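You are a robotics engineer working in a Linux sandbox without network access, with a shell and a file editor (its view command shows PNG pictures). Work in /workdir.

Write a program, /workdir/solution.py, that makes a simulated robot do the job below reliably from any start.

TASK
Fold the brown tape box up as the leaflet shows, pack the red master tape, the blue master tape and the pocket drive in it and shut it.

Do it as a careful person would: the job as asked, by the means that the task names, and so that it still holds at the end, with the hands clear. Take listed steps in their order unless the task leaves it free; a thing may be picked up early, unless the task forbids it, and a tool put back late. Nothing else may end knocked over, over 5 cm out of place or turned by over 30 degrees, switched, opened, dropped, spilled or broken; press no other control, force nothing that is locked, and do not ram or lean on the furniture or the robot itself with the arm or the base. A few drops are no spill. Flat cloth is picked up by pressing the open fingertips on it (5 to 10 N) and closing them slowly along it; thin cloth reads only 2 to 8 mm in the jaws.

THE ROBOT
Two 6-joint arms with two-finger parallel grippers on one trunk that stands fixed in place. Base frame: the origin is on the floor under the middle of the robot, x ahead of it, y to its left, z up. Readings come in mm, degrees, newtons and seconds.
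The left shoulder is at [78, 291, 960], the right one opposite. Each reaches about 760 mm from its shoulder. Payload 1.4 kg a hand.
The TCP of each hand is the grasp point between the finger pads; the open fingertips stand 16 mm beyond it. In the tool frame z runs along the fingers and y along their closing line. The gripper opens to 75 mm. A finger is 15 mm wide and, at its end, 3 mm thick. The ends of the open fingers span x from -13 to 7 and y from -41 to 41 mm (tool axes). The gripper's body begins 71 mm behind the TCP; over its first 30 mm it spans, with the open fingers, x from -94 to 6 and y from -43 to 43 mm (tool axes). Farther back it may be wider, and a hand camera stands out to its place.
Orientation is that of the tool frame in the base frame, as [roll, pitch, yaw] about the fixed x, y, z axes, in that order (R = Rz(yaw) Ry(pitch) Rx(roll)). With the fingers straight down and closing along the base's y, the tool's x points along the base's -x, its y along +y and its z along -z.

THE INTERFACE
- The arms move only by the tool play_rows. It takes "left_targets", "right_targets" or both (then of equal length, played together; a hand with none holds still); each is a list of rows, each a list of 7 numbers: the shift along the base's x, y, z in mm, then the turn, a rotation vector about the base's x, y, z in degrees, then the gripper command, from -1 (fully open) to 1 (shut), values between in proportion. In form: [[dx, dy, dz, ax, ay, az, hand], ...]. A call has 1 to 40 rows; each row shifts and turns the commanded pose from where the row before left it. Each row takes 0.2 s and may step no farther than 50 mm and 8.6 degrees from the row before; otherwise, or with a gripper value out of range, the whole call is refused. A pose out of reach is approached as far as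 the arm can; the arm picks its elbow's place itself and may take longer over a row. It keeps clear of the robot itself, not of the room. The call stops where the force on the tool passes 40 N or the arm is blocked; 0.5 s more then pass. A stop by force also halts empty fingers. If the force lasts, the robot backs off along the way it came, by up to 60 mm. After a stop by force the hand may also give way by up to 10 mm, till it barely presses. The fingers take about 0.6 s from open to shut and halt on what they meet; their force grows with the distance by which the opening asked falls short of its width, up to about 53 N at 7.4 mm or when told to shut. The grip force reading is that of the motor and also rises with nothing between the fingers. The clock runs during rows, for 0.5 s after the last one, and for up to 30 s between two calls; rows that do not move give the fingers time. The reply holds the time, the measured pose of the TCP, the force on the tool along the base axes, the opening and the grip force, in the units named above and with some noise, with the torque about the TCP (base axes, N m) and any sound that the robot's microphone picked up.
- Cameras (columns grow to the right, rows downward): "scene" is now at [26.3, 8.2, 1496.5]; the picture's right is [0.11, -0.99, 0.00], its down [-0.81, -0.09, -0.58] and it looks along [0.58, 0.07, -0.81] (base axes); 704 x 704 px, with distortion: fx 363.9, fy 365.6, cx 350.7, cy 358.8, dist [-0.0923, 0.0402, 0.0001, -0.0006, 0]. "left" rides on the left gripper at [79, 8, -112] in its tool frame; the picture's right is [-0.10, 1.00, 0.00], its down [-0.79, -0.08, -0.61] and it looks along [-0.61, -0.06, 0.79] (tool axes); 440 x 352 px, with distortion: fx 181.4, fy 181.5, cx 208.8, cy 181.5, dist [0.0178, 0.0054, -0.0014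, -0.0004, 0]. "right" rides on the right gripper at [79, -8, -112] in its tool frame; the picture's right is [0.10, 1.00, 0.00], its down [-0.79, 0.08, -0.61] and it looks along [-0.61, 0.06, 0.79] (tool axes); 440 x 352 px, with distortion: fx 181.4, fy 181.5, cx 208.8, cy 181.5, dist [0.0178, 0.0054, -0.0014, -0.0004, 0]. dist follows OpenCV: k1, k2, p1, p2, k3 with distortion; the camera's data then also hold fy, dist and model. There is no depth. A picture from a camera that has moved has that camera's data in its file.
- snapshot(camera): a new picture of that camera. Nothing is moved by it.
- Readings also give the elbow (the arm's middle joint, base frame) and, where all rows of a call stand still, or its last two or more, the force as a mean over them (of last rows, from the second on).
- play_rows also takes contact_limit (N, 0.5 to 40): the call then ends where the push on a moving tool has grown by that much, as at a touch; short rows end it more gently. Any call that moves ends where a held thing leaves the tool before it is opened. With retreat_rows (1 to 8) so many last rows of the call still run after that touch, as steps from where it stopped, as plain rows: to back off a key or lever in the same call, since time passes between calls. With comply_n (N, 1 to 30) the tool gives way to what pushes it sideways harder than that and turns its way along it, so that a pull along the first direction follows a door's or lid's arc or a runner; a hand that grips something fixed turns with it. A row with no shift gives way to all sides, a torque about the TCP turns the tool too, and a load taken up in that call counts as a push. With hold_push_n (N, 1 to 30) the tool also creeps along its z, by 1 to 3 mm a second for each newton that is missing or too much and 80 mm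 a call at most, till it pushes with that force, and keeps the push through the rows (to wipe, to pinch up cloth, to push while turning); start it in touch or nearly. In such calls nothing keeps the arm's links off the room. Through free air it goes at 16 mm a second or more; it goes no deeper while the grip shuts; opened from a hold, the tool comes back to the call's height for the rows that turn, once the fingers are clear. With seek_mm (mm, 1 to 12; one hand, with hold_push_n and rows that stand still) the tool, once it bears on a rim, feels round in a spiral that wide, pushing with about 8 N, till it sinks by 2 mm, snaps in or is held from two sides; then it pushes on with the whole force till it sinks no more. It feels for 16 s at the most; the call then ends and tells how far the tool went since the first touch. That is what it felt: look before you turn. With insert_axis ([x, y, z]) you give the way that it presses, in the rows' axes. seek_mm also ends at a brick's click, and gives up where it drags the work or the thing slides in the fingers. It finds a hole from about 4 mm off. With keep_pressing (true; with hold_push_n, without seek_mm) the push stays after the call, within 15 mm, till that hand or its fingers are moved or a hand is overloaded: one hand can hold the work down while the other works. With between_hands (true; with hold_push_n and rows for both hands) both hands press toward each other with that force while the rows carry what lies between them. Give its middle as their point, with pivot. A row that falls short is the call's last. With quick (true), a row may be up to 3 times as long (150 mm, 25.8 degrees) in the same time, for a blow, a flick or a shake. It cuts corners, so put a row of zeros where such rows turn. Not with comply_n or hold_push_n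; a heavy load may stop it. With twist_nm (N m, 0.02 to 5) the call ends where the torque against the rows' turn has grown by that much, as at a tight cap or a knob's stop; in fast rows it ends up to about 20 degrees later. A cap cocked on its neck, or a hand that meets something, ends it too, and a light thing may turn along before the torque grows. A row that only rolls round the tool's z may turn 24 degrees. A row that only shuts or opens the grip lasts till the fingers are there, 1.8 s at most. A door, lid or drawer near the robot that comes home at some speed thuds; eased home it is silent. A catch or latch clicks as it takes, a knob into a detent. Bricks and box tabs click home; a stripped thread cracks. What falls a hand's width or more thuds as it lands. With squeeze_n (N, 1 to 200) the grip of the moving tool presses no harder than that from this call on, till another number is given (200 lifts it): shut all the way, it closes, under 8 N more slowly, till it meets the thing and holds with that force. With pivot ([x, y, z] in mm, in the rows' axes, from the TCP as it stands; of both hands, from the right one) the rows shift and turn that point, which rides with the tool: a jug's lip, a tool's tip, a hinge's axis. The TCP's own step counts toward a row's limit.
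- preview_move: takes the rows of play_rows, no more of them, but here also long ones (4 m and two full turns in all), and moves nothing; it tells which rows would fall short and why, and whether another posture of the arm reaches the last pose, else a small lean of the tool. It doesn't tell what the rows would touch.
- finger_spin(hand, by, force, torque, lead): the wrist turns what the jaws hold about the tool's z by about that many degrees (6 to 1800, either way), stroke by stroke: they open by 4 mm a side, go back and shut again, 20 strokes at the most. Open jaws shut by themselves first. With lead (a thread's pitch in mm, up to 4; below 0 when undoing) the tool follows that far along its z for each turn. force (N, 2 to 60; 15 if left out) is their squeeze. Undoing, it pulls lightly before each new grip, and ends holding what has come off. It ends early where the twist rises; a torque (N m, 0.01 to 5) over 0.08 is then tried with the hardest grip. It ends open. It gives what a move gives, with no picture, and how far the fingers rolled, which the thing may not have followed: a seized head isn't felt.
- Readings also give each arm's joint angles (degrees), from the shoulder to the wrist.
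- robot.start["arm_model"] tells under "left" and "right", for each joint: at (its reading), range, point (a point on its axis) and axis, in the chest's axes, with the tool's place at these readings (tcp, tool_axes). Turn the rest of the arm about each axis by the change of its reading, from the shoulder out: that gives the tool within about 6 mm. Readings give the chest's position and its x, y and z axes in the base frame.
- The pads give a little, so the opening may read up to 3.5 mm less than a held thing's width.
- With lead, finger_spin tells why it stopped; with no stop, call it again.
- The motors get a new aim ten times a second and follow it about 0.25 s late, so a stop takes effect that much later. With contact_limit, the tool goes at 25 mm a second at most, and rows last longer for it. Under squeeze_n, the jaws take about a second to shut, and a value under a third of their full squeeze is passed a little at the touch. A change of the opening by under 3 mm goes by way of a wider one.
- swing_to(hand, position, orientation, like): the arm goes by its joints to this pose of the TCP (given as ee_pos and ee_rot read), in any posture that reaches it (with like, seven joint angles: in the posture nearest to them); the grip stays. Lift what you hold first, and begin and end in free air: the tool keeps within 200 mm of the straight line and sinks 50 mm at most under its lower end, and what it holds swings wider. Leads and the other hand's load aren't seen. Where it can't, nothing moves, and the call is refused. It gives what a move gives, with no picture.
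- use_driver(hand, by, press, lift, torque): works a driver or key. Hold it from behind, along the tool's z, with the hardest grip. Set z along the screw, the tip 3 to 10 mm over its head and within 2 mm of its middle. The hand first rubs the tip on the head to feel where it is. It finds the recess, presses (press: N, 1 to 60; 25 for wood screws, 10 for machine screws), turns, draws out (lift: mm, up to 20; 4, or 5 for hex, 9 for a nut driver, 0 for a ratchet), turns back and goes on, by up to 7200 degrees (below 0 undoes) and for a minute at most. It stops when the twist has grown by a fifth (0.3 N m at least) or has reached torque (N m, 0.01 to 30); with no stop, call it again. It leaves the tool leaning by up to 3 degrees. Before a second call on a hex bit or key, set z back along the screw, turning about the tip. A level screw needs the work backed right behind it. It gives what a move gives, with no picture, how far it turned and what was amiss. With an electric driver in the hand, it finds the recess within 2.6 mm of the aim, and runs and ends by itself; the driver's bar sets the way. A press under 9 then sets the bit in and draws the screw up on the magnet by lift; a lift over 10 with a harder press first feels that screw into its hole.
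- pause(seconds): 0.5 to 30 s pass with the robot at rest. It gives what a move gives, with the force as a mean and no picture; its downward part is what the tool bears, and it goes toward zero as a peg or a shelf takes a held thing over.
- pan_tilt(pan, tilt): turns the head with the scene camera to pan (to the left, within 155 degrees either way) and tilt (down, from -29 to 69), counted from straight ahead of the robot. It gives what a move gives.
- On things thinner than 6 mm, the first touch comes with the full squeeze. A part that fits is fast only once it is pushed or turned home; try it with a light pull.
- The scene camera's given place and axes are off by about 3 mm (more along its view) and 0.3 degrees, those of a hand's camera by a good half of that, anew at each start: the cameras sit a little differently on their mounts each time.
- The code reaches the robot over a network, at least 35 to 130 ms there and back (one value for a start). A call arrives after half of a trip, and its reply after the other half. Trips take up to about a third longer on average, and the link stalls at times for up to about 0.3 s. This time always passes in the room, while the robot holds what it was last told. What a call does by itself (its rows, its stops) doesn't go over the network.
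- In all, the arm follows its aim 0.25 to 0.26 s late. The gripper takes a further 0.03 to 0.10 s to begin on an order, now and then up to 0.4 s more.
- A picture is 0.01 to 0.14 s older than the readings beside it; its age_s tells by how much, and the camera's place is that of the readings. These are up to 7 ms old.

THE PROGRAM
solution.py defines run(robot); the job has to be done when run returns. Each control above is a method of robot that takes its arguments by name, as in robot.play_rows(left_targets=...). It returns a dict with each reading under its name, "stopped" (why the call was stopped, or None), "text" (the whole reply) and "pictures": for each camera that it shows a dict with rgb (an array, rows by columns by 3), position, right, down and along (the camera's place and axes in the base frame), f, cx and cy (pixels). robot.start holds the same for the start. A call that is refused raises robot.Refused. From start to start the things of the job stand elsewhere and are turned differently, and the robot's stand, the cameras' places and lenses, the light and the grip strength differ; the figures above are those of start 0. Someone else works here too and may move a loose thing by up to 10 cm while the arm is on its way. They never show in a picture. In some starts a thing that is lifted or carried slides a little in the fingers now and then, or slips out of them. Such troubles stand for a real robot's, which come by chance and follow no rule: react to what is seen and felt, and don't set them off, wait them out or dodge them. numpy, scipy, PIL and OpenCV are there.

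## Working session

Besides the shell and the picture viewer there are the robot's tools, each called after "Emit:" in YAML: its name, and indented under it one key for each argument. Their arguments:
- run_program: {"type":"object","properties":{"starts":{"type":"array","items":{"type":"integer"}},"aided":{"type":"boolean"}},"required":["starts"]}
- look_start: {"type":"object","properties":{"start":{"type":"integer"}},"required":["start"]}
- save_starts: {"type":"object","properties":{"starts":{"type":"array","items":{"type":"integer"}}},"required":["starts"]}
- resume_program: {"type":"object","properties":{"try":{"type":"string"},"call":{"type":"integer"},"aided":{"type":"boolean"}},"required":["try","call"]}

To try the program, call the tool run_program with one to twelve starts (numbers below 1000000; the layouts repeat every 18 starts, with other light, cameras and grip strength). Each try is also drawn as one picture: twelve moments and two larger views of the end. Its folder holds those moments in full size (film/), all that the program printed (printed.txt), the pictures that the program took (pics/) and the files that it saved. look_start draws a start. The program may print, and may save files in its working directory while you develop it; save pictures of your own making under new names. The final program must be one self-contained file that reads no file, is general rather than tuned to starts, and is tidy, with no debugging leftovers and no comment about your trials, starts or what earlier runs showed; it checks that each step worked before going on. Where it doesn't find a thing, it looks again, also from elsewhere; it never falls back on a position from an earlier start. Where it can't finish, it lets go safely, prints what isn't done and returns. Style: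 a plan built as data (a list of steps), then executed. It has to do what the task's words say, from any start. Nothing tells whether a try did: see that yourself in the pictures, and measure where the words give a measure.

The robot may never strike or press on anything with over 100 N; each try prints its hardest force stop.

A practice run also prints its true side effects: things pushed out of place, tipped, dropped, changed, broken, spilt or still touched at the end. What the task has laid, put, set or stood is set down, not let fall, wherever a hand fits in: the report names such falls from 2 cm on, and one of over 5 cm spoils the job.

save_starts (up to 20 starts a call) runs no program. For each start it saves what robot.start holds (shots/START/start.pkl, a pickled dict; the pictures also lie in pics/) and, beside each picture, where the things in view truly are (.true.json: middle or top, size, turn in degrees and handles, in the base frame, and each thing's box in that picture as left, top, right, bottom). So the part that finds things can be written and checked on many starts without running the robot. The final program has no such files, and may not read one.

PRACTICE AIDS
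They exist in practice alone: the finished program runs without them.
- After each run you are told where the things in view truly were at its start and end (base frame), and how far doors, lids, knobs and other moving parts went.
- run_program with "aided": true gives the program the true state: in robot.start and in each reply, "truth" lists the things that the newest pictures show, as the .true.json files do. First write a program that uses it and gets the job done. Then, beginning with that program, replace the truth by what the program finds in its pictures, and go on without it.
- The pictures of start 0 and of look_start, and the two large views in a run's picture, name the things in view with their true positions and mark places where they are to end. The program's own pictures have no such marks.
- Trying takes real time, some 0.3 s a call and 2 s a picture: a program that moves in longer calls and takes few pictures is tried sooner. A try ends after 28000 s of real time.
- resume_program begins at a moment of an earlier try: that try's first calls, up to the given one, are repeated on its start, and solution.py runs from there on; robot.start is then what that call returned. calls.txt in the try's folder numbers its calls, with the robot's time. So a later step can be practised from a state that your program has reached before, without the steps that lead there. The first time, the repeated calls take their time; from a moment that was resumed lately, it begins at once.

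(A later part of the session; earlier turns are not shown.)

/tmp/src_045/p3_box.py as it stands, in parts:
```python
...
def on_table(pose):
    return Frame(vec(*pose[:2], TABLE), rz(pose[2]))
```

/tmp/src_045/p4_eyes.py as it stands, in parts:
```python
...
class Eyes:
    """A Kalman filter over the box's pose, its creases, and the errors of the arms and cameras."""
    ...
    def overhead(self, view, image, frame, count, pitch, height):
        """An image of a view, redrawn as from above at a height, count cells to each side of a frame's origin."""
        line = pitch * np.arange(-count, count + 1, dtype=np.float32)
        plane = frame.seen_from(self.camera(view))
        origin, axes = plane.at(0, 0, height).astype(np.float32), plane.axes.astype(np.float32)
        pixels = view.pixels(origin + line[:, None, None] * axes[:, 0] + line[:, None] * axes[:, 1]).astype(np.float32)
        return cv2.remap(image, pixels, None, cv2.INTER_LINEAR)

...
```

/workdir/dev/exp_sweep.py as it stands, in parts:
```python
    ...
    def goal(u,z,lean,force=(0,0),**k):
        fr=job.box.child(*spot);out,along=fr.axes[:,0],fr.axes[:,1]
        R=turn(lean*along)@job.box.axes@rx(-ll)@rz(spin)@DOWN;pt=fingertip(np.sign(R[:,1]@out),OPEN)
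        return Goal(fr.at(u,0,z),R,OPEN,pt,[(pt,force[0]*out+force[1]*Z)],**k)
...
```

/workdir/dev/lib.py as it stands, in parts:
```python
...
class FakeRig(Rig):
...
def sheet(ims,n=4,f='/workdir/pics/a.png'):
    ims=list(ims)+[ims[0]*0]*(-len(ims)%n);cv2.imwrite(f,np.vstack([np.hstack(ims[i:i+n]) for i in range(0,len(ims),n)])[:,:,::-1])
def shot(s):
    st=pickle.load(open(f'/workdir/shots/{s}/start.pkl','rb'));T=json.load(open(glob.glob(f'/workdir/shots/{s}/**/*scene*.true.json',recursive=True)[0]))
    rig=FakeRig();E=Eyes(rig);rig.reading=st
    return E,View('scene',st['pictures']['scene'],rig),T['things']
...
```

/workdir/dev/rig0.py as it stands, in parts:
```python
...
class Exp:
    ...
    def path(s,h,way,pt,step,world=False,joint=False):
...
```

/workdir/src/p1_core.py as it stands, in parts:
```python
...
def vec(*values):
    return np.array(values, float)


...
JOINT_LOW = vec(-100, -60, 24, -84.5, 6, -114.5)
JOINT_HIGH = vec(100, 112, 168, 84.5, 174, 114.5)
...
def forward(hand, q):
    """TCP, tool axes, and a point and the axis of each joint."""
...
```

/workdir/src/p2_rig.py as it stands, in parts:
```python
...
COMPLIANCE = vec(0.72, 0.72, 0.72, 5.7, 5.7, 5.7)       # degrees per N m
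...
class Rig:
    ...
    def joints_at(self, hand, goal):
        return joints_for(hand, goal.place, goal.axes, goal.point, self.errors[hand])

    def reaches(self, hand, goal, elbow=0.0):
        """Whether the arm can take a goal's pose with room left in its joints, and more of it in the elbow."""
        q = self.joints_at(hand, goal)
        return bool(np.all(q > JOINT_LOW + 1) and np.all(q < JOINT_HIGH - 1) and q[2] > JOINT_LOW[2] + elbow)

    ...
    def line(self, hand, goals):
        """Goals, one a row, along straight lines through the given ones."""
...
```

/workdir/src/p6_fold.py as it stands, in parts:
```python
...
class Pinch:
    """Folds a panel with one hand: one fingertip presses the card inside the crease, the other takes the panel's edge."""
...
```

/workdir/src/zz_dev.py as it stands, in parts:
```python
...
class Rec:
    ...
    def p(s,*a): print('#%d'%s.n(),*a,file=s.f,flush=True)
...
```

```bash
cd /workdir; cat src/p4_eyes.py
```

```text
# ---------------------------------------------------------------- seeing

def gripper_parts(opening, laden):
    """Corners, in the tool frame, of convex pieces that cover a gripper and what it holds."""
    parts = [[(x, y, z) for x in (-94, 8) for y in (-49, 49) for z in (-69, -108)],
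             [(x, y, z) for x in (-78, -10) for y in (-34, 34) for z in (-100, -160)]]
    if laden:
        parts.append([(x, y, z) for x in (-58, 58) for y in (-32, 32) for z in (4, 25)])
    for s in (1, -1):
        levels = ((-6, 3, 4, 17), (-27, 4, 10, -10), (-78, 7, 26, -75))
        parts.append([(x, s * (opening / 2 + y), z) for low, high, thick, z in levels for x in (low, high) for y in (-1, thick)])
    return [np.array(part, float) for part in parts]


CUBE = np.array([(x, y, z) for x in (-1, 1) for y in (-1, 1) for z in (-1, 1)], float)


class View:
    """A picture, with the arms' readings at its time."""

    def __init__(self, camera, picture, rig):
        self.camera, self.picture = camera, picture
        self.rgb = picture["rgb"].astype(np.float32)
        self.joints = {hand: rig.joints(hand) for hand in HANDS}
        self.openings = {hand: rig.width(hand) for hand in HANDS}
        self.laden = {hand: rig.laden(hand) for hand in HANDS}
        u, _, vt = np.linalg.svd(np.stack([picture[name] for name in ("right", "down", "along")], 1))
        self.given = Frame(picture["position"], u @ vt)
        self.brown = cv2.GaussianBlur(self.rgb[..., 0] - 0.55 * self.rgb[..., 2], (0, 0), 0.7)
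        self.light = cv2.GaussianBlur(self.rgb[..., 0], (0, 0), 2.0) + 25

    def pixels(self, points):
        """Where points, given in the camera's frame, show."""
        p = self.picture
        depth = np.maximum(points[..., 2], 8.0)
        x, y = points[..., 0] / depth, points[..., 1] / depth
        k1, k2, p1, p2, _ = p["dist"]
        r = np.minimum(x * x + y * y, 2.5)
        scale = 1 + k1 * r + k2 * r * r
        return np.stack([p["f"] * (x * scale + 2 * p1 * x * y + p2 * (r + 2 * x * x)) + p["cx"],
                         p["fy"] * (y * scale + p1 * (r + 2 * y * y) + 2 * p2 * x * y) + p["cy"]], -1)

    def blank_mask(self):
        return np.zeros(self.rgb.shape[:2], np.uint8)

    def paint(self, mask, points):
        """Fills the convex hull of points, given in the camera's frame."""
        points = points[points[:, 2] > 8]
        if len(points) > 2:
            hull = cv2.convexHull(np.round(np.clip(self.pixels(points), -4000, 4000) * 4).astype(np.int32))
            cv2.fillConvexPoly(mask, hull, 1, shift=2)


def sample(image, pixels, order=1, outside=0.0):
    return map_coordinates(image, [pixels[..., 1], pixels[..., 0]], order=order, cval=outside)


class Outline:
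    """Points on the box's silhouette in a view, for a camera pose in the box's frame and the creases' angles."""

    def __init__(self, view, camera, angles, hidden):
        self.view, frames, covered = view, placed_panels(angles), view.blank_mask()
        found = []
        for index, (name, frame) in enumerate(frames.items()):
            points, directions = RIMS[name]
            seen = frame.seen_from(camera)
            body = np.vstack([points, PANELS[name][3][np.abs(PANELS[name][3][:, 1] + 207.5) > 0.1]])
            view.paint(covered, seen.world(np.vstack([body + Z * CARD / 2, body - Z * CARD / 2])))
            middle = view.pixels(seen.world(points))
            along = view.pixels(seen.world(points + directions)) - middle
            scale = np.linalg.norm(along, axis=1) + 1e-9
            normal = along[:, ::-1] * vec(1, -1) / scale[:, None] * np.sign(seen.origin @ seen.axes[:, 2])
            outward = np.sign(((view.pixels(seen.world(points + Z)) - middle) * normal).sum(1))
            face = np.where(outward * frame.axes[2, 2] < -0.7, -outward, outward)
            usable = (seen.world(points)[:, 2] > 40) & (scale > 0.1)
            found.append(np.column_stack([np.full(len(points), index), points + np.outer(face, Z) * CARD / 2, normal,
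                                          np.minimum(1.0, 1.5 * scale), directions])[usable])
        found = np.vstack(found)
        self.panel, self.points, self.normals, self.weights = found[:, 0].astype(int), found[:, 1:4], found[:, 4:6], found[:, 6]
        self.directions = found[:, 7:]
        pixels = self.pixels(camera, angles)
        keep = np.ones(len(pixels), bool)
        for reach in (3.0, 5.0):
            keep &= sample(covered, pixels + reach * self.normals, 0) == 0
        for reach in (-3.0, 3.0):
            keep &= sample(hidden, pixels + reach * self.normals, 0, 1) == 0
        for name in ("panel", "points", "normals", "weights", "directions"):
            setattr(self, name, getattr(self, name)[keep])
        self.at, self.hidden = pixels[keep], hidden

    def in_box(self, angles, vectors, are_points=1):
        frames = list(placed_panels(angles).values())
        axes, origins = np.array([f.axes for f in frames]), np.array([f.origin for f in frames])
        return np.einsum("nij,nj->ni", axes[self.panel], vectors) + are_points * origins[self.panel]

    def pixels(self, camera, angles):
        return self.view.pixels(camera.local(self.in_box(angles, self.points)))

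    def profiles(self, reach):
        """How sharply card ends, from 0 to 1, at each half pixel along each point's normal."""
        offsets = np.arange(-reach - 1, reach + 1.1, 0.5)
        pixels = self.at[:, None] + self.normals[:, None] * offsets[:, None]
        brown = sample(self.view.brown, pixels)
        clear = sample(self.hidden, pixels, 0, 1) == 0
        drop = (brown[:, :-4] - brown[:, 4:]) * clear[:, :-4] * clear[:, 4:]
        return offsets[2:-2], drop, np.tanh(np.maximum(drop, 0) / (0.16 * sample(self.view.light, pixels[:, 2:-2], outside=25)))

    def edges(self, reach):
        """For each point, how far along its normal the nearest edge lies, and how much that counts."""
        offsets, drop, sharp = self.profiles(reach + 1)
        peak = np.clip((np.maximum(drop, 0) * np.exp(-0.5 * (offsets / reach) ** 2)).argmax(1), 1, len(offsets) - 2)
        before, best, after = (drop[np.arange(len(peak)), peak + k] for k in (-1, 0, 1))
        between = np.clip(0.5 * (before - after) / np.minimum(before - 2 * best + after, -1e-6), -1, 1)
        return offsets[peak] + 0.5 * between, self.weights * sharp[np.arange(len(peak)), peak] ** 2

    def crosswise(self, angles):
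        """For each point, how much its edge runs across the box rather than along it."""
        return np.clip(2 - 2 * self.in_box(angles, self.directions, 0)[:, 1] ** 2, 0, 1)

    def support(self, reach=1.5):
        """For each point, how well the picture shows an edge there."""
        return self.profiles(reach)[2].max(1) if len(self.at) else np.zeros(0)


ITEMS = {"pocket drive": (96.0, 50.0), "red tape": (80.0, 58.0), "blue tape": (80.0, 58.0)}
THICK = 16.0
MAT_DEPTH = 320.0

POSE, ANGLES = slice(0, 3), slice(3, 17)
ARM = {"left": slice(17, 29), "right": slice(29, 41)}
MOUNT = {"left": slice(41, 47), "right": slice(47, 53), "scene": slice(53, 59)}
STATES, UNKNOWNS = 59, 21
ARM_SPREAD = vec(1.0, 1.0, 1.2, 2.5, 2.0, 2.0, 0.08, 0.15, 0.4, 14, 10, 8)


class Eyes:
    """A Kalman filter over the box's pose, its creases, and the errors of the arms and cameras."""

    def __init__(self, rig):
        self.rig, self.state, spread = rig, np.zeros(STATES), np.full(STATES, 0.02)
        for hand in HANDS:
            self.state[ARM[hand]][6:9] = 0.03, 0.25, 0.5
            spread[ARM[hand]] = ARM_SPREAD
            spread[MOUNT[hand]] = 1.3, 1.3, 1.8, 0.17, 0.17, 0.17
            rig.errors[hand] = self.state[ARM[hand]]
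        spread[MOUNT["scene"]] = 2.5, 2.5, 3.5, 0.25, 0.25, 0.25
        self.covariance = np.diag(spread ** 2)
        self.random = np.random.default_rng(0)

    @property
    def pose(self):
        return self.state[POSE].copy()

    @property
    def box(self):
        return on_table(self.pose)

    def angle(self, crease):
        return self.state[ANGLES][CREASES.index(crease)]

    def expect(self, index, value, spread):
        self.state[index] = value
        self.covariance[index, :] = self.covariance[:, index] = 0
        self.covariance[index, index] = spread ** 2

    def folded(self, crease, angle, spread=3.0):
        self.expect(ANGLES.start + CREASES.index(crease), angle, spread)

    def moved(self, pose=None, spread=4.0):
        """The box was touched, or put at a pose."""
        if pose is not None:
            self.state[POSE] = pose
        self.covariance[POSE, POSE] += np.diag(vec(spread, spread, spread / 3) ** 2)

    def doubt(self, amount):
        """Lets the box's pose, its folded creases and the arms' errors drift by some share of their usual range."""
        self.moved(spread=12 * amount)
        self.covariance[ANGLES, ANGLES] += np.diag((np.abs(self.state[ANGLES]) > 2) * (7 * amount) ** 2)
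        for hand in HANDS:
            self.covariance[ARM[hand], ARM[hand]] += np.diag((0.4 * amount * ARM_SPREAD) ** 2)

    def take(self, camera):
        self.rig.wait(0.5)
        return View(camera, self.rig.robot.snapshot(camera=camera)["pictures"][camera], self.rig)

    def camera(self, view, state=None):
        """Where a view's camera truly is."""
        state = self.state if state is None else state
        frame = view.given
        if view.camera in HANDS:
            q = view.joints[view.camera]
            read, true = Frame(*forward(view.camera, q)[:2]), Frame(*true_pose(view.camera, q, state[ARM[view.camera]]))
            mount = frame.seen_from(read)
            frame = Frame(true.at(*mount.origin), true.axes @ mount.axes)
        return frame.nudged(state[MOUNT[view.camera]])

    def hidden(self, view):
        """The part of a view that the robot itself covers."""
        mask, camera = view.blank_mask(), self.camera(view)
        if view.camera == "scene":
            view.paint(mask, camera.local(np.array([(x, y, 960) for x in (-40, 130) for y in np.linspace(-360, 360, 7)])))
        for hand in HANDS:
            errors = self.state[ARM[hand]]
            tcp, axes, joints, _ = forward(hand, bent(hand, view.joints[hand], errors))
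            tool = Frame(tcp + errors[9:12], axes).seen_from(camera)
            parts = gripper_parts(view.openings[hand], view.laden[hand])
            if hand != view.camera:
                parts.append(np.vstack([vec(85, 0, -118) + 28 * CUBE, vec(-10, 0, -135) + 14 * CUBE]))
                for a, b, radius in zip(joints[1:4], joints[2:5], (48, 42, 42)):
                    ends = camera.local(np.array([a, b]) + errors[9:12])
                    view.paint(mask, np.vstack([end + radius * CUBE for end in np.linspace(*ends, 4)]))
            for part in parts:
                view.paint(mask, tool.world(part))
        return cv2.dilate(mask, np.ones((5, 5), np.uint8))

    def outline(self, view, angles=None):
        return Outline(view, self.camera(view).seen_from(self.box), self.state[ANGLES] if angles is None else angles,
                       self.hidden(view))

    def fit(self, view, crease=None, candidates=(None,)):
        """Fits the box's silhouette to a view, trying a crease at several angles; says whether the box was found."""
        hidden, trials = self.hidden(view), []
        for candidate in candidates:
            if crease:
                self.folded(crease, candidate, 7.0)
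            trials.append(self.trial(view, hidden))
        _, state, covariance = max(trials, key=lambda trial: trial[0])
        if state is None:
            return False
        self.state[:], self.covariance = state, covariance
        return True

    def trial(self, view, hidden):
        """The score of the best silhouette near the expected one, and the filter's state and covariance with it."""
        failure = -np.inf, None, None
        seen = lambda state: self.camera(view, state).seen_from(on_table(state[POSE]))
        camera, angles = seen(self.state), self.state[ANGLES].copy()
        # The unknowns: a nudge of the camera, changes of the angles, and how far blur shifts all edges.
        link = np.zeros((UNKNOWNS, STATES))
        for i, step in enumerate(0.01 * np.eye(STATES)):
            other = seen(self.state + step).seen_from(camera)
            link[:6, i] = np.r_[other.origin, turn_of(other.axes)] / 0.01
        link[6:-1, ANGLES] = np.eye(len(CREASES))
        jitter = vec(0.6, 0.6, 0.6, 0.25, 0.25, 0.25) * (0.25 if view.camera == "scene" else 1.0)
        prior = link @ self.covariance @ link.T + np.diag(np.r_[jitter, np.zeros(len(CREASES)), 0.4] ** 2)
        firmness, change = np.linalg.inv(prior), np.zeros(UNKNOWNS)
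        for reach in (None, 6.0, 4.0, 2.5, 2.0):
            outline = Outline(view, camera.nudged(change), angles + change[6:-1], hidden)
            if len(outline.at) < 25:
                return failure
            shift = lambda c: ((outline.pixels(camera.nudged(c), angles + c[6:-1]) - outline.at) * outline.normals).sum(1) + c[-1]
            slopes = np.stack([(shift(change + 0.05 * e) - change[-1]) / 0.05 for e in np.eye(UNKNOWNS)], 1)
            if reach is None:
                change = self.search(outline, slopes, prior)
                continue
            edge, trust = outline.edges(reach)
            step = np.zeros(UNKNOWNS)
            for _ in range(6):
                weights = 0.6 * trust / (1 + ((edge - change[-1] - slopes @ step) / (0.35 * reach)) ** 2) ** 2
                information = slopes.T @ (slopes * weights[:, None]) + firmness
                step = np.linalg.solve(information, slopes.T @ (weights * (edge - change[-1])) - firmness @ change)
            change = change + step
        support, surprise = outline.support(), change @ firmness @ change
        crosswise = outline.crosswise(angles + change[6:-1])
        shares = [(share @ support + 2) / (share.sum() + 2) for share in outline.weights * np.array([crosswise, 1 - crosswise])]
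        self.last = shares, surprise, len(support)  # DEV
        if min(shares) < 0.45 or np.mean(shares) < 0.55 or surprise > 80:
            return failure
        gain = self.covariance @ link.T @ firmness
        return (outline.weights @ (support - 0.45) - 0.1 * surprise, self.state + gain @ change,
                self.covariance - gain @ (prior - np.linalg.inv(information)) @ gain.T)

    def search(self, outline, slopes, prior):
        """The change, among those that the prior allows, that lays the most points on edges."""
        reach = float(np.clip(np.ceil(3 * np.sqrt(np.einsum("ij,jk,ik->i", slopes, prior, slopes)).max()), 4, 45))
        offsets, _, sharp = outline.profiles(reach)
        root, middle, spread = np.linalg.cholesky(prior), np.zeros(UNKNOWNS), 1.3 * np.eye(UNKNOWNS)
        for blur in np.geomspace(reach / 6, 0.8, 7):
            soft = cv2.GaussianBlur(cv2.dilate(sharp, np.ones((1, 2 * int(blur) + 1))), (0, 1), 2 * blur) * outline.weights[:, None]
            trials = middle + self.random.normal(size=(1200, UNKNOWNS)) @ spread.T
            index = np.clip(np.round((trials @ (slopes @ root).T - offsets[0]) * 2), 0, len(offsets) - 1).astype(int)
            scores = soft[np.arange(len(soft)), index].sum(1) - 0.3 * (trials ** 2).sum(1)
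            best = trials[np.argsort(-scores)[:60]]
            middle, spread = best.mean(0), np.linalg.cholesky(1.3 * np.cov(best.T) + 1e-4 * np.eye(UNKNOWNS))
        return root @ middle

    def overhead(self, view, image, frame, count, pitch, height):
        """An image of a view, redrawn as from above at a height, count cells to each side of a frame's origin."""
        line = pitch * np.arange(-count, count + 1, dtype=np.float32)
        plane = frame.seen_from(self.camera(view))
        origin, axes = plane.at(0, 0, height).astype(np.float32), plane.axes.astype(np.float32)
        pixels = view.pixels(origin + line[:, None, None] * axes[:, 0] + line[:, None] * axes[:, 1]).astype(np.float32)
        return cv2.remap(image, pixels, None, cv2.INTER_LINEAR)

    def match(self, view, names, centre, reach, pitch, yaws):
        """For each named item, the score and the pose of its best match near a centre."""
        image = np.dstack([np.log(view.rgb + 20), 1 - self.hidden(view)]).astype(np.float32)
        cells, margin = int(reach / pitch), int(64 / pitch)
        line, best = pitch * np.arange(-cells - margin, cells + margin + 1), {name: (-np.inf, None) for name in names}
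        size = lambda length: 2 * int(length / pitch / 2) + 1
        step = max(1, int(round((2.5 if view.camera == "scene" else 1.5) / pitch)))

        def at(plane, x, y):
            i, j = (margin + int(round(d / pitch)) for d in (x, y))
            return plane[i:i + 2 * cells + 1, j:j + 2 * cells + 1]
        for yaw in yaws:
            frame = on_table((*centre, yaw))
            eye = frame.local(self.camera(view).origin)
            foot, top = (self.overhead(view, image, frame, cells + margin, pitch, height) for height in (0, THICK))
            edges = {}
            for axis in (0, 1):
                sharp = []
                for plane in (foot, top):
                    smooth = cv2.blur(plane, (size(20), 1) if axis == 0 else (1, size(20)))
                    ahead, behind = np.roll(smooth, step, axis), np.roll(smooth, -step, axis)
                    change = cv2.transform(cv2.absdiff(ahead, behind), np.array([[1, 1, 1, 0]], np.float32))
                    sharp.append(np.where(ahead[..., 3] + behind[..., 3] > 1.9, change / (change + 0.25), 0.3))
                for sign in (1, -1):
                    faces_eye = np.expand_dims(sign * (eye[axis] - line) > 0, 1 - axis)
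                    edges[axis, sign] = np.where(faces_eye, *sharp)
            patch = cv2.blur(top, (size(12), size(50)))
            label, body = at(patch, 0, 14), at(patch, 0, -14)
            lighter = (label[..., :3].sum(-1) > body[..., :3].sum(-1))[..., None]
            label, body = np.where(lighter, label, body), np.where(lighter, body, label)
            tint = body[..., 0] - body[..., 1] - label[..., 0] + label[..., 1]
            strip = cv2.blur(top[..., 1], (size(4), size(32)))
            lettering = np.minimum(at(strip, 0, 10), at(strip, 0, -10)) - at(strip, 0, 0)
            colours = {"pocket drive": np.minimum(0.03 + 2 * lettering, label[..., 2] - np.log(72)),
                       "red tape": np.minimum(tint, body[..., 0] - body[..., 1] - 0.2),
                       "blue tape": np.minimum(0.1 - tint, body[..., 2] - body[..., 0] - 0.2)}
            x, y = (line[margin:-margin] + (frame.origin @ frame.axes)[axis] for axis in (0, 1))
            unlikely = np.maximum(0.8 - np.minimum(label[..., 3], body[..., 3]), 0) + np.maximum(np.hypot(x[:, None], y) - 780, 0) / 300
            for name in names:
                sides = []
                for (axis, sign), edge in edges.items():
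                    out, along = ITEMS[name][axis] / 2, ITEMS[name][1 - axis] / 2 - 12
                    spots = np.linspace(-along, along, 2 + 2 * axis)
                    sides.append(sum(at(edge, *(sign * out, spot)[::1 - 2 * axis]) - 0.5 * at(edge, *(sign * (out + 10), spot)[::1 - 2 * axis])
                                     for spot in spots) / len(spots))
                score = (sum(sides) / 4 + np.minimum.reduce(sides)) / 2 + 2 * np.minimum(colours[name] - 0.15, 0) - unlikely
                if score.max() > best[name][0]:
                    cell = np.array(np.unravel_index(score.argmax(), score.shape))
                    best[name] = float(score.max()), vec(*frame.at(*(pitch * (cell - cells)))[:2], yaw)
        return best

    def refine(self, view, name, pose, reach=16.0):
        """The score and the pose of an item's best match near a place."""
        _, pose = self.match(view, [name], pose[:2], reach, 1.5, np.arange(0, 180, 3.0))[name]
        return self.match(view, [name], pose[:2], 5.0, 1.0, pose[2] + np.arange(-3, 3.1, 1.0))[name]

    def locate(self, view):
        """Searches the whole desk for the box, as it is now folded."""
        middle, cells, pitch, margin = vec(440, 130), 75, 4.0, 110
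        image = self.overhead(view, np.dstack([view.brown, view.light, 1 - self.hidden(view)]), on_table((*middle, 0)),
                              cells + margin, pitch, CARD)
        brown, clear = cv2.GaussianBlur(image[..., 0], (0, 0), 1.0), cv2.erode(image[..., 2], np.ones((5, 5)))
        slope = np.stack(np.gradient(brown), -1) * (clear / (0.05 * image[..., 1] + 1e-3))[..., None]
        ways = [np.tanh(-slope @ vec(cosd(a), sind(a))).astype(np.float32) for a in range(0, 360, 15)]
        camera, best = self.camera(view), (-np.inf, None)
        rows = columns = 2 * cells + 1
        for yaw in np.arange(-60, 61, 2.0):
            box = on_table((*middle, yaw))
            outline = Outline(view, camera.seen_from(box), self.state[ANGLES], view.blank_mask())
            rays = box.world(outline.in_box(self.state[ANGLES], outline.points)) - camera.origin
            spots = camera.origin + rays * (TABLE + CARD - camera.origin[2]) / rays[:, 2:]
            planes = np.cross(camera.axes[:, :2] @ (outline.normals[:, ::-1] * vec(-1, 1)).T, rays.T, axis=0).T
            score = np.zeros((rows, columns), np.float32)
            for (i, j), plane in zip(np.round((spots - box.origin)[:, :2] / pitch).astype(int) + margin, planes):
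                score += ways[int(round(atan2d(plane[1], plane[0]) / 15)) % 24][i:i + rows, j:j + columns]
            if score.max() / len(spots) > best[0]:
                cell = np.array(np.unravel_index(score.argmax(), score.shape))
                best = score.max() / len(spots), (*(middle + pitch * (cell - cells)), yaw)
        if np.any(np.abs(best[1] - self.pose) > (10, 10, 4)):
            for index, (value, spread) in enumerate(zip(best[1], (8.0, 8.0, 3.0))):
                self.expect(index, value, spread)
        return self.fit(view)

    def desk_edge(self, view):
        """The x of the desk's near edge, from the two long edges of the mat that lies along it."""
        middle, cells, pitch = 440.0, 160, 2.5
        image = self.overhead(view, np.dstack([np.log(view.rgb[..., 2] + 20), 1 - self.hidden(view)]),
                              on_table((middle, -150, 0)), cells, pitch, 0)
        rise = (np.tanh(2 * (image[4:, :, 0] - image[:-4, :, 0])) * (image[4:, :, 1] * image[:-4, :, 1] > 0.9)).sum(1)
        depth = int(MAT_DEPTH / pitch)
        both = rise[depth:] + 0.5 * cv2.dilate(rise, np.ones((7, 1))).ravel()[:-depth]
        return middle + pitch * (both.argmax() + 2 - cells)
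```

```bash
cd /workdir; cat > /tmp/st.py <<'E'
import sys;sys.path.insert(0,'/workdir/dev')
from lib import *
import types
for f in('p5_job','p6_fold'): exec(open(f'/workdir/src/{f}.py').read())
rig=FakeRig();E=Eyes(rig);job=types.SimpleNamespace(rig=rig,eyes=E)
print(rig.errors)
def tilt(crease,pose,hand='left'):
    job.box=on_table(pose);p=Pinch(job,crease);p.hand=hand
    def fits(inset,t,w,P):
        g=p.goal(inset,t,w,w,P,1);q=rig.joints_at(hand,g)
        tcp,R,at,axes=forward(hand,q);o=q+COMPLIANCE*(np.cross(axes,tcp+R@g.point-at)@g.force)/1000
        return rig.reaches(hand,g,10) and np.all(o<JOINT_HIGH+2) and np.all(o>JOINT_LOW-2) and forward(hand,o)[0][0]>240
    if not (fits(19,-3,75,18) and fits(19,-3,75,0) and fits(50,-3,75,20)): return 0
    return next((t for t in range(53,25,-2) if fits(21,t,50,12)),1)
for crease in('near side','far side','near wing','far wing','flap'):
  print(crease)
  for yaw in(-15,0,15,30):
    print(' yaw',yaw,'x=',list(range(360,521,20)))
    for y in(-80,-30,20,70,130):
        print('   y%4d'%y,[tilt(crease,vec(x,y,yaw)) for x in range(360,521,20)])
E
python3 /tmp/st.py
```

```text
{'left': array([0. , 0. , 0. , 0. , 0. , 0. , 0. , 0.2, 0.5, 0. , 0. , 0. ]), 'right': array([0. , 0. , 0. , 0. , 0. , 0. , 0. , 0.2, 0.5, 0. , 0. , 0. ])}
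near side
 yaw -15 x= [360, 380, 400, 420, 440, 460, 480, 500, 520]
   y -80 [0, 1, 1, 1, 1, 1, 1, 0, 0]
   y -30 [0, 1, 1, 1, 1, 1, 1, 1, 1]
   y  20 [0, 31, 29, 27, 1, 1, 1, 1, 1]
   y  70 [0, 37, 33, 31, 29, 1, 1, 1, 1]
   y 130 [0, 0, 39, 35, 33, 31, 27, 1, 1]
 yaw 0 x= [360, 380, 400, 420, 440, 460, 480, 500, 520]
   y -80 [0, 1, 1, 1, 1, 0, 0, 0, 0]
   y -30 [0, 27, 1, 1, 1, 1, 1, 1, 0]
   y  20 [0, 33, 29, 27, 1, 1, 1, 1, 1]
   y  70 [0, 37, 35, 31, 29, 1, 1, 1, 1]
   y 130 [0, 41, 39, 35, 33, 29, 27, 1, 1]
 yaw 15 x= [360, 380, 400, 420, 440, 460, 480, 500, 520]
   y -80 [0, 1, 0, 0, 0, 0, 0, 0, 0]
   y -30 [0, 29, 1, 1, 1, 1, 0, 0, 0]
   y  20 [0, 37, 33, 29, 1, 1, 1, 1, 1]
   y  70 [0, 41, 37, 35, 31, 27, 1, 1, 1]
   y 130 [0, 45, 41, 37, 35, 31, 27, 1, 1]
 yaw 30 x= [360, 380, 400, 420, 440, 460, 480, 500, 520]
   y -80 [0, 0, 0, 0, 0, 0, 0, 0, 0]
   y -30 [43, 33, 1, 1, 0, 0, 0, 0, 0]
   y  20 [51, 47, 41, 33, 1, 1, 1, 0, 0]
   y  70 [53, 49, 45, 39, 35, 29, 1, 1, 1]
   y 130 [53, 51, 47, 43, 39, 33, 29, 1, 1]
far side
 yaw -15 x= [360, 380, 400, 420, 440, 460, 480, 500, 520]
   y -80 [0, 0, 0, 0, 0, 0, 0, 0, 0]
   y -30 [0, 0, 0, 0, 0, 0, 0, 0, 0]
   y  20 [0, 0, 0, 0, 0, 0, 0, 0, 0]
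   y  70 [53, 53, 0, 0, 0, 0, 0, 0, 0]
   y 130 [53, 53, 53, 0, 0, 0, 0, 0, 0]
 yaw 0 x= [360, 380, 400, 420, 440, 460, 480, 500, 520]
   y -80 [0, 0, 0, 0, 0, 0, 0, 0, 0]
   y -30 [0, 0, 0, 0, 0, 0, 0, 0, 0]
   y  20 [0, 0, 0, 0, 0, 0, 0, 0, 0]
   y  70 [53, 53, 0, 0, 0, 0, 0, 0, 0]
   y 130 [53, 53, 53, 53, 0, 0, 0, 0, 0]
 yaw 15 x= [360, 380, 400, 420, 440, 460, 480, 500, 520]
   y -80 [0, 0, 0, 0, 0, 0, 0, 0, 0]
   y -30 [0, 0, 0, 0, 0, 0, 0, 0, 0]
   y  20 [53, 0, 0, 0, 0, 0, 0, 0, 0]
   y  70 [53, 53, 53, 0, 0, 0, 0, 0, 0]
   y 130 [53, 53, 53, 53, 0, 0, 0, 0, 0]
 yaw 30 x= [360, 380, 400, 420, 440, 460, 480, 500, 520]
   y -80 [0, 0, 0, 0, 0, 0, 0, 0, 0]
   y -30 [53, 0, 0, 0, 0, 0, 0, 0, 0]
   y  20 [53, 53, 0, 0, 0, 0, 0, 0, 0]
   y  70 [53, 53, 53, 53, 0, 0, 0, 0, 0]
   y 130 [53, 53, 53, 53, 53, 0, 0, 0, 0]
near wing
 yaw -15 x= [360, 380, 400, 420, 440, 460, 480, 500, 520]
   y -80 [37, 33, 31, 29, 1, 1, 1, 1, 1]
   y -30 [39, 35, 33, 31, 27, 1, 1, 1, 1]
   y  20 [41, 37, 35, 33, 29, 27, 1, 1, 1]
   y  70 [43, 39, 37, 33, 31, 27, 1, 1, 1]
   y 130 [0, 0, 0, 0, 0, 0, 0, 0, 0]
 yaw 0 x= [360, 380, 400, 420, 440, 460, 480, 500, 520]
   y -80 [0, 43, 41, 37, 35, 31, 29, 27, 1]
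   y -30 [0, 45, 43, 39, 37, 33, 31, 27, 1]
   y  20 [0, 47, 43, 41, 37, 35, 31, 29, 27]
   y  70 [0, 0, 43, 41, 39, 35, 33, 29, 27]
   y 130 [0, 0, 43, 41, 37, 35, 33, 29, 27]
 yaw 15 x= [360, 380, 400, 420, 440, 460, 480, 500, 520]
   y -80 [0, 0, 0, 0, 47, 43, 41, 37, 33]
   y -30 [0, 0, 0, 0, 47, 45, 41, 39, 35]
   y  20 [0, 0, 0, 0, 47, 45, 41, 39, 35]
   y  70 [0, 0, 0, 0, 47, 45, 41, 39, 35]
   y 130 [0, 0, 0, 0, 0, 43, 41, 37, 35]
 yaw 30 x= [360, 380, 400, 420, 440, 460, 480, 500, 520]
   y -80 [0, 0, 0, 0, 0, 0, 53, 53, 49]
   y -30 [0, 0, 0, 0, 0, 0, 53, 53, 49]
   y  20 [0, 0, 0, 0, 0, 0, 53, 51, 49]
   y  70 [0, 0, 0, 0, 0, 0, 53, 51, 47]
   y 130 [0, 0, 0, 0, 0, 0, 51, 47, 45]
far wing
 yaw -15 x= [360, 380, 400, 420, 440, 460, 480, 500, 520]
   y -80 [53, 0, 0, 0, 0, 0, 0, 0, 0]
   y -30 [53, 53, 0, 0, 0, 0, 0, 0, 0]
   y  20 [53, 53, 53, 0, 0, 0, 0, 0, 0]
   y  70 [53, 53, 53, 0, 0, 0, 0, 0, 0]
   y 130 [53, 53, 53, 0, 0, 0, 0, 0, 0]
 yaw 0 x= [360, 380, 400, 420, 440, 460, 480, 500, 520]
   y -80 [53, 53, 53, 53, 0, 0, 0, 0, 0]
   y -30 [53, 53, 53, 53, 53, 0, 0, 0, 0]
   y  20 [53, 53, 53, 53, 53, 53, 0, 0, 0]
   y  70 [53, 53, 53, 53, 53, 53, 0, 0, 0]
   y 130 [53, 53, 53, 53, 53, 53, 0, 0, 0]
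 yaw 15 x= [360, 380, 400, 420, 440, 460, 480, 500, 520]
   y -80 [53, 53, 53, 53, 53, 53, 53, 53, 0]
   y -30 [53, 53, 53, 53, 53, 53, 53, 53, 0]
   y  20 [53, 53, 53, 53, 53, 53, 53, 53, 53]
   y  70 [51, 53, 53, 53, 53, 53, 53, 53, 53]
   y 130 [49, 53, 53, 53, 53, 53, 53, 53, 53]
 yaw 30 x= [360, 380, 400, 420, 440, 460, 480, 500, 520]
   y -80 [53, 53, 53, 53, 53, 53, 53, 53, 53]
   y -30 [53, 53, 53, 53, 53, 53, 53, 53, 53]
   y  20 [53, 53, 53, 53, 53, 53, 53, 53, 53]
   y  70 [41, 49, 53, 53, 53, 53, 53, 53, 53]
   y 130 [35, 41, 47, 53, 53, 53, 53, 53, 53]
flap
 yaw -15 x= [360, 380, 400, 420, 440, 460, 480, 500, 520]
   y -80 [53, 53, 53, 53, 53, 53, 47, 0, 0]
   y -30 [53, 53, 53, 53, 53, 53, 53, 0, 0]
   y  20 [53, 53, 53, 53, 53, 53, 0, 0, 0]
   y  70 [53, 53, 53, 53, 53, 53, 0, 0, 0]
   y 130 [53, 53, 53, 53, 53, 0, 0, 0, 0]
 yaw 0 x= [360, 380, 400, 420, 440, 460, 480, 500, 520]
   y -80 [53, 53, 53, 53, 53, 53, 51, 47, 43]
   y -30 [53, 53, 53, 53, 53, 53, 53, 53, 53]
   y  20 [53, 53, 53, 53, 53, 53, 53, 53, 53]
   y  70 [53, 53, 53, 53, 53, 53, 53, 53, 53]
   y 130 [53, 53, 53, 53, 53, 53, 53, 53, 53]
 yaw 15 x= [360, 380, 400, 420, 440, 460, 480, 500, 520]
   y -80 [0, 53, 53, 53, 53, 51, 49, 45, 43]
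   y -30 [0, 53, 53, 53, 53, 53, 53, 53, 49]
   y  20 [0, 53, 53, 53, 53, 53, 53, 53, 53]
   y  70 [0, 53, 53, 53, 53, 53, 53, 53, 53]
   y 130 [0, 53, 53, 53, 53, 53, 53, 53, 53]
 yaw 30 x= [360, 380, 400, 420, 440, 460, 480, 500, 520]
   y -80 [0, 0, 0, 0, 0, 49, 47, 45, 43]
   y -30 [0, 0, 0, 0, 0, 53, 53, 49, 47]
   y  20 [0, 0, 0, 0, 0, 53, 53, 53, 53]
   y  70 [0, 0, 0, 0, 0, 53, 53, 53, 53]
   y 130 [0, 0, 0, 0, 0, 53, 53, 53, 53]
```

```bash
cd /workdir; cat > /tmp/m.py <<'E'
import sys;sys.path.insert(0,'/workdir/dev')
from lib import *
ims=[]
for s in(9,1,2,12,14,4,0,6):
    E,v,T=shot(s)
    im=E.overhead(v,v.rgb,on_table((480,50,0)),200,2.5,0)[::-1,::-1].clip(0,255).astype('uint8').copy()
    for x in range(100,900,100): cv2.line(im,(0,int(200-(x-480)/2.5)),(12,int(200-(x-480)/2.5)),(255,255,0),1);cv2.putText(im,str(x),(14,int(204-(x-480)/2.5)),0,.35,(255,255,0))
    for y in range(-400,600,200): cv2.putText(im,str(y),(int(190-(y-50)/2.5),395),0,.35,(255,255,0))
    cv2.putText(im,str(s),(370,20),0,.6,(0,255,0));ims.append(im)
    print(s,[(t['name'],t.get('centre')) for t in T if 'box' not in t['name'] and 'tape' not in t['name'] and 'drive' not in t['name']])
sheet(ims)
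E
python3 /tmp/m.py
```

```text
9 []
1 []
2 []
12 []
14 []
4 []
0 []
6 []
```

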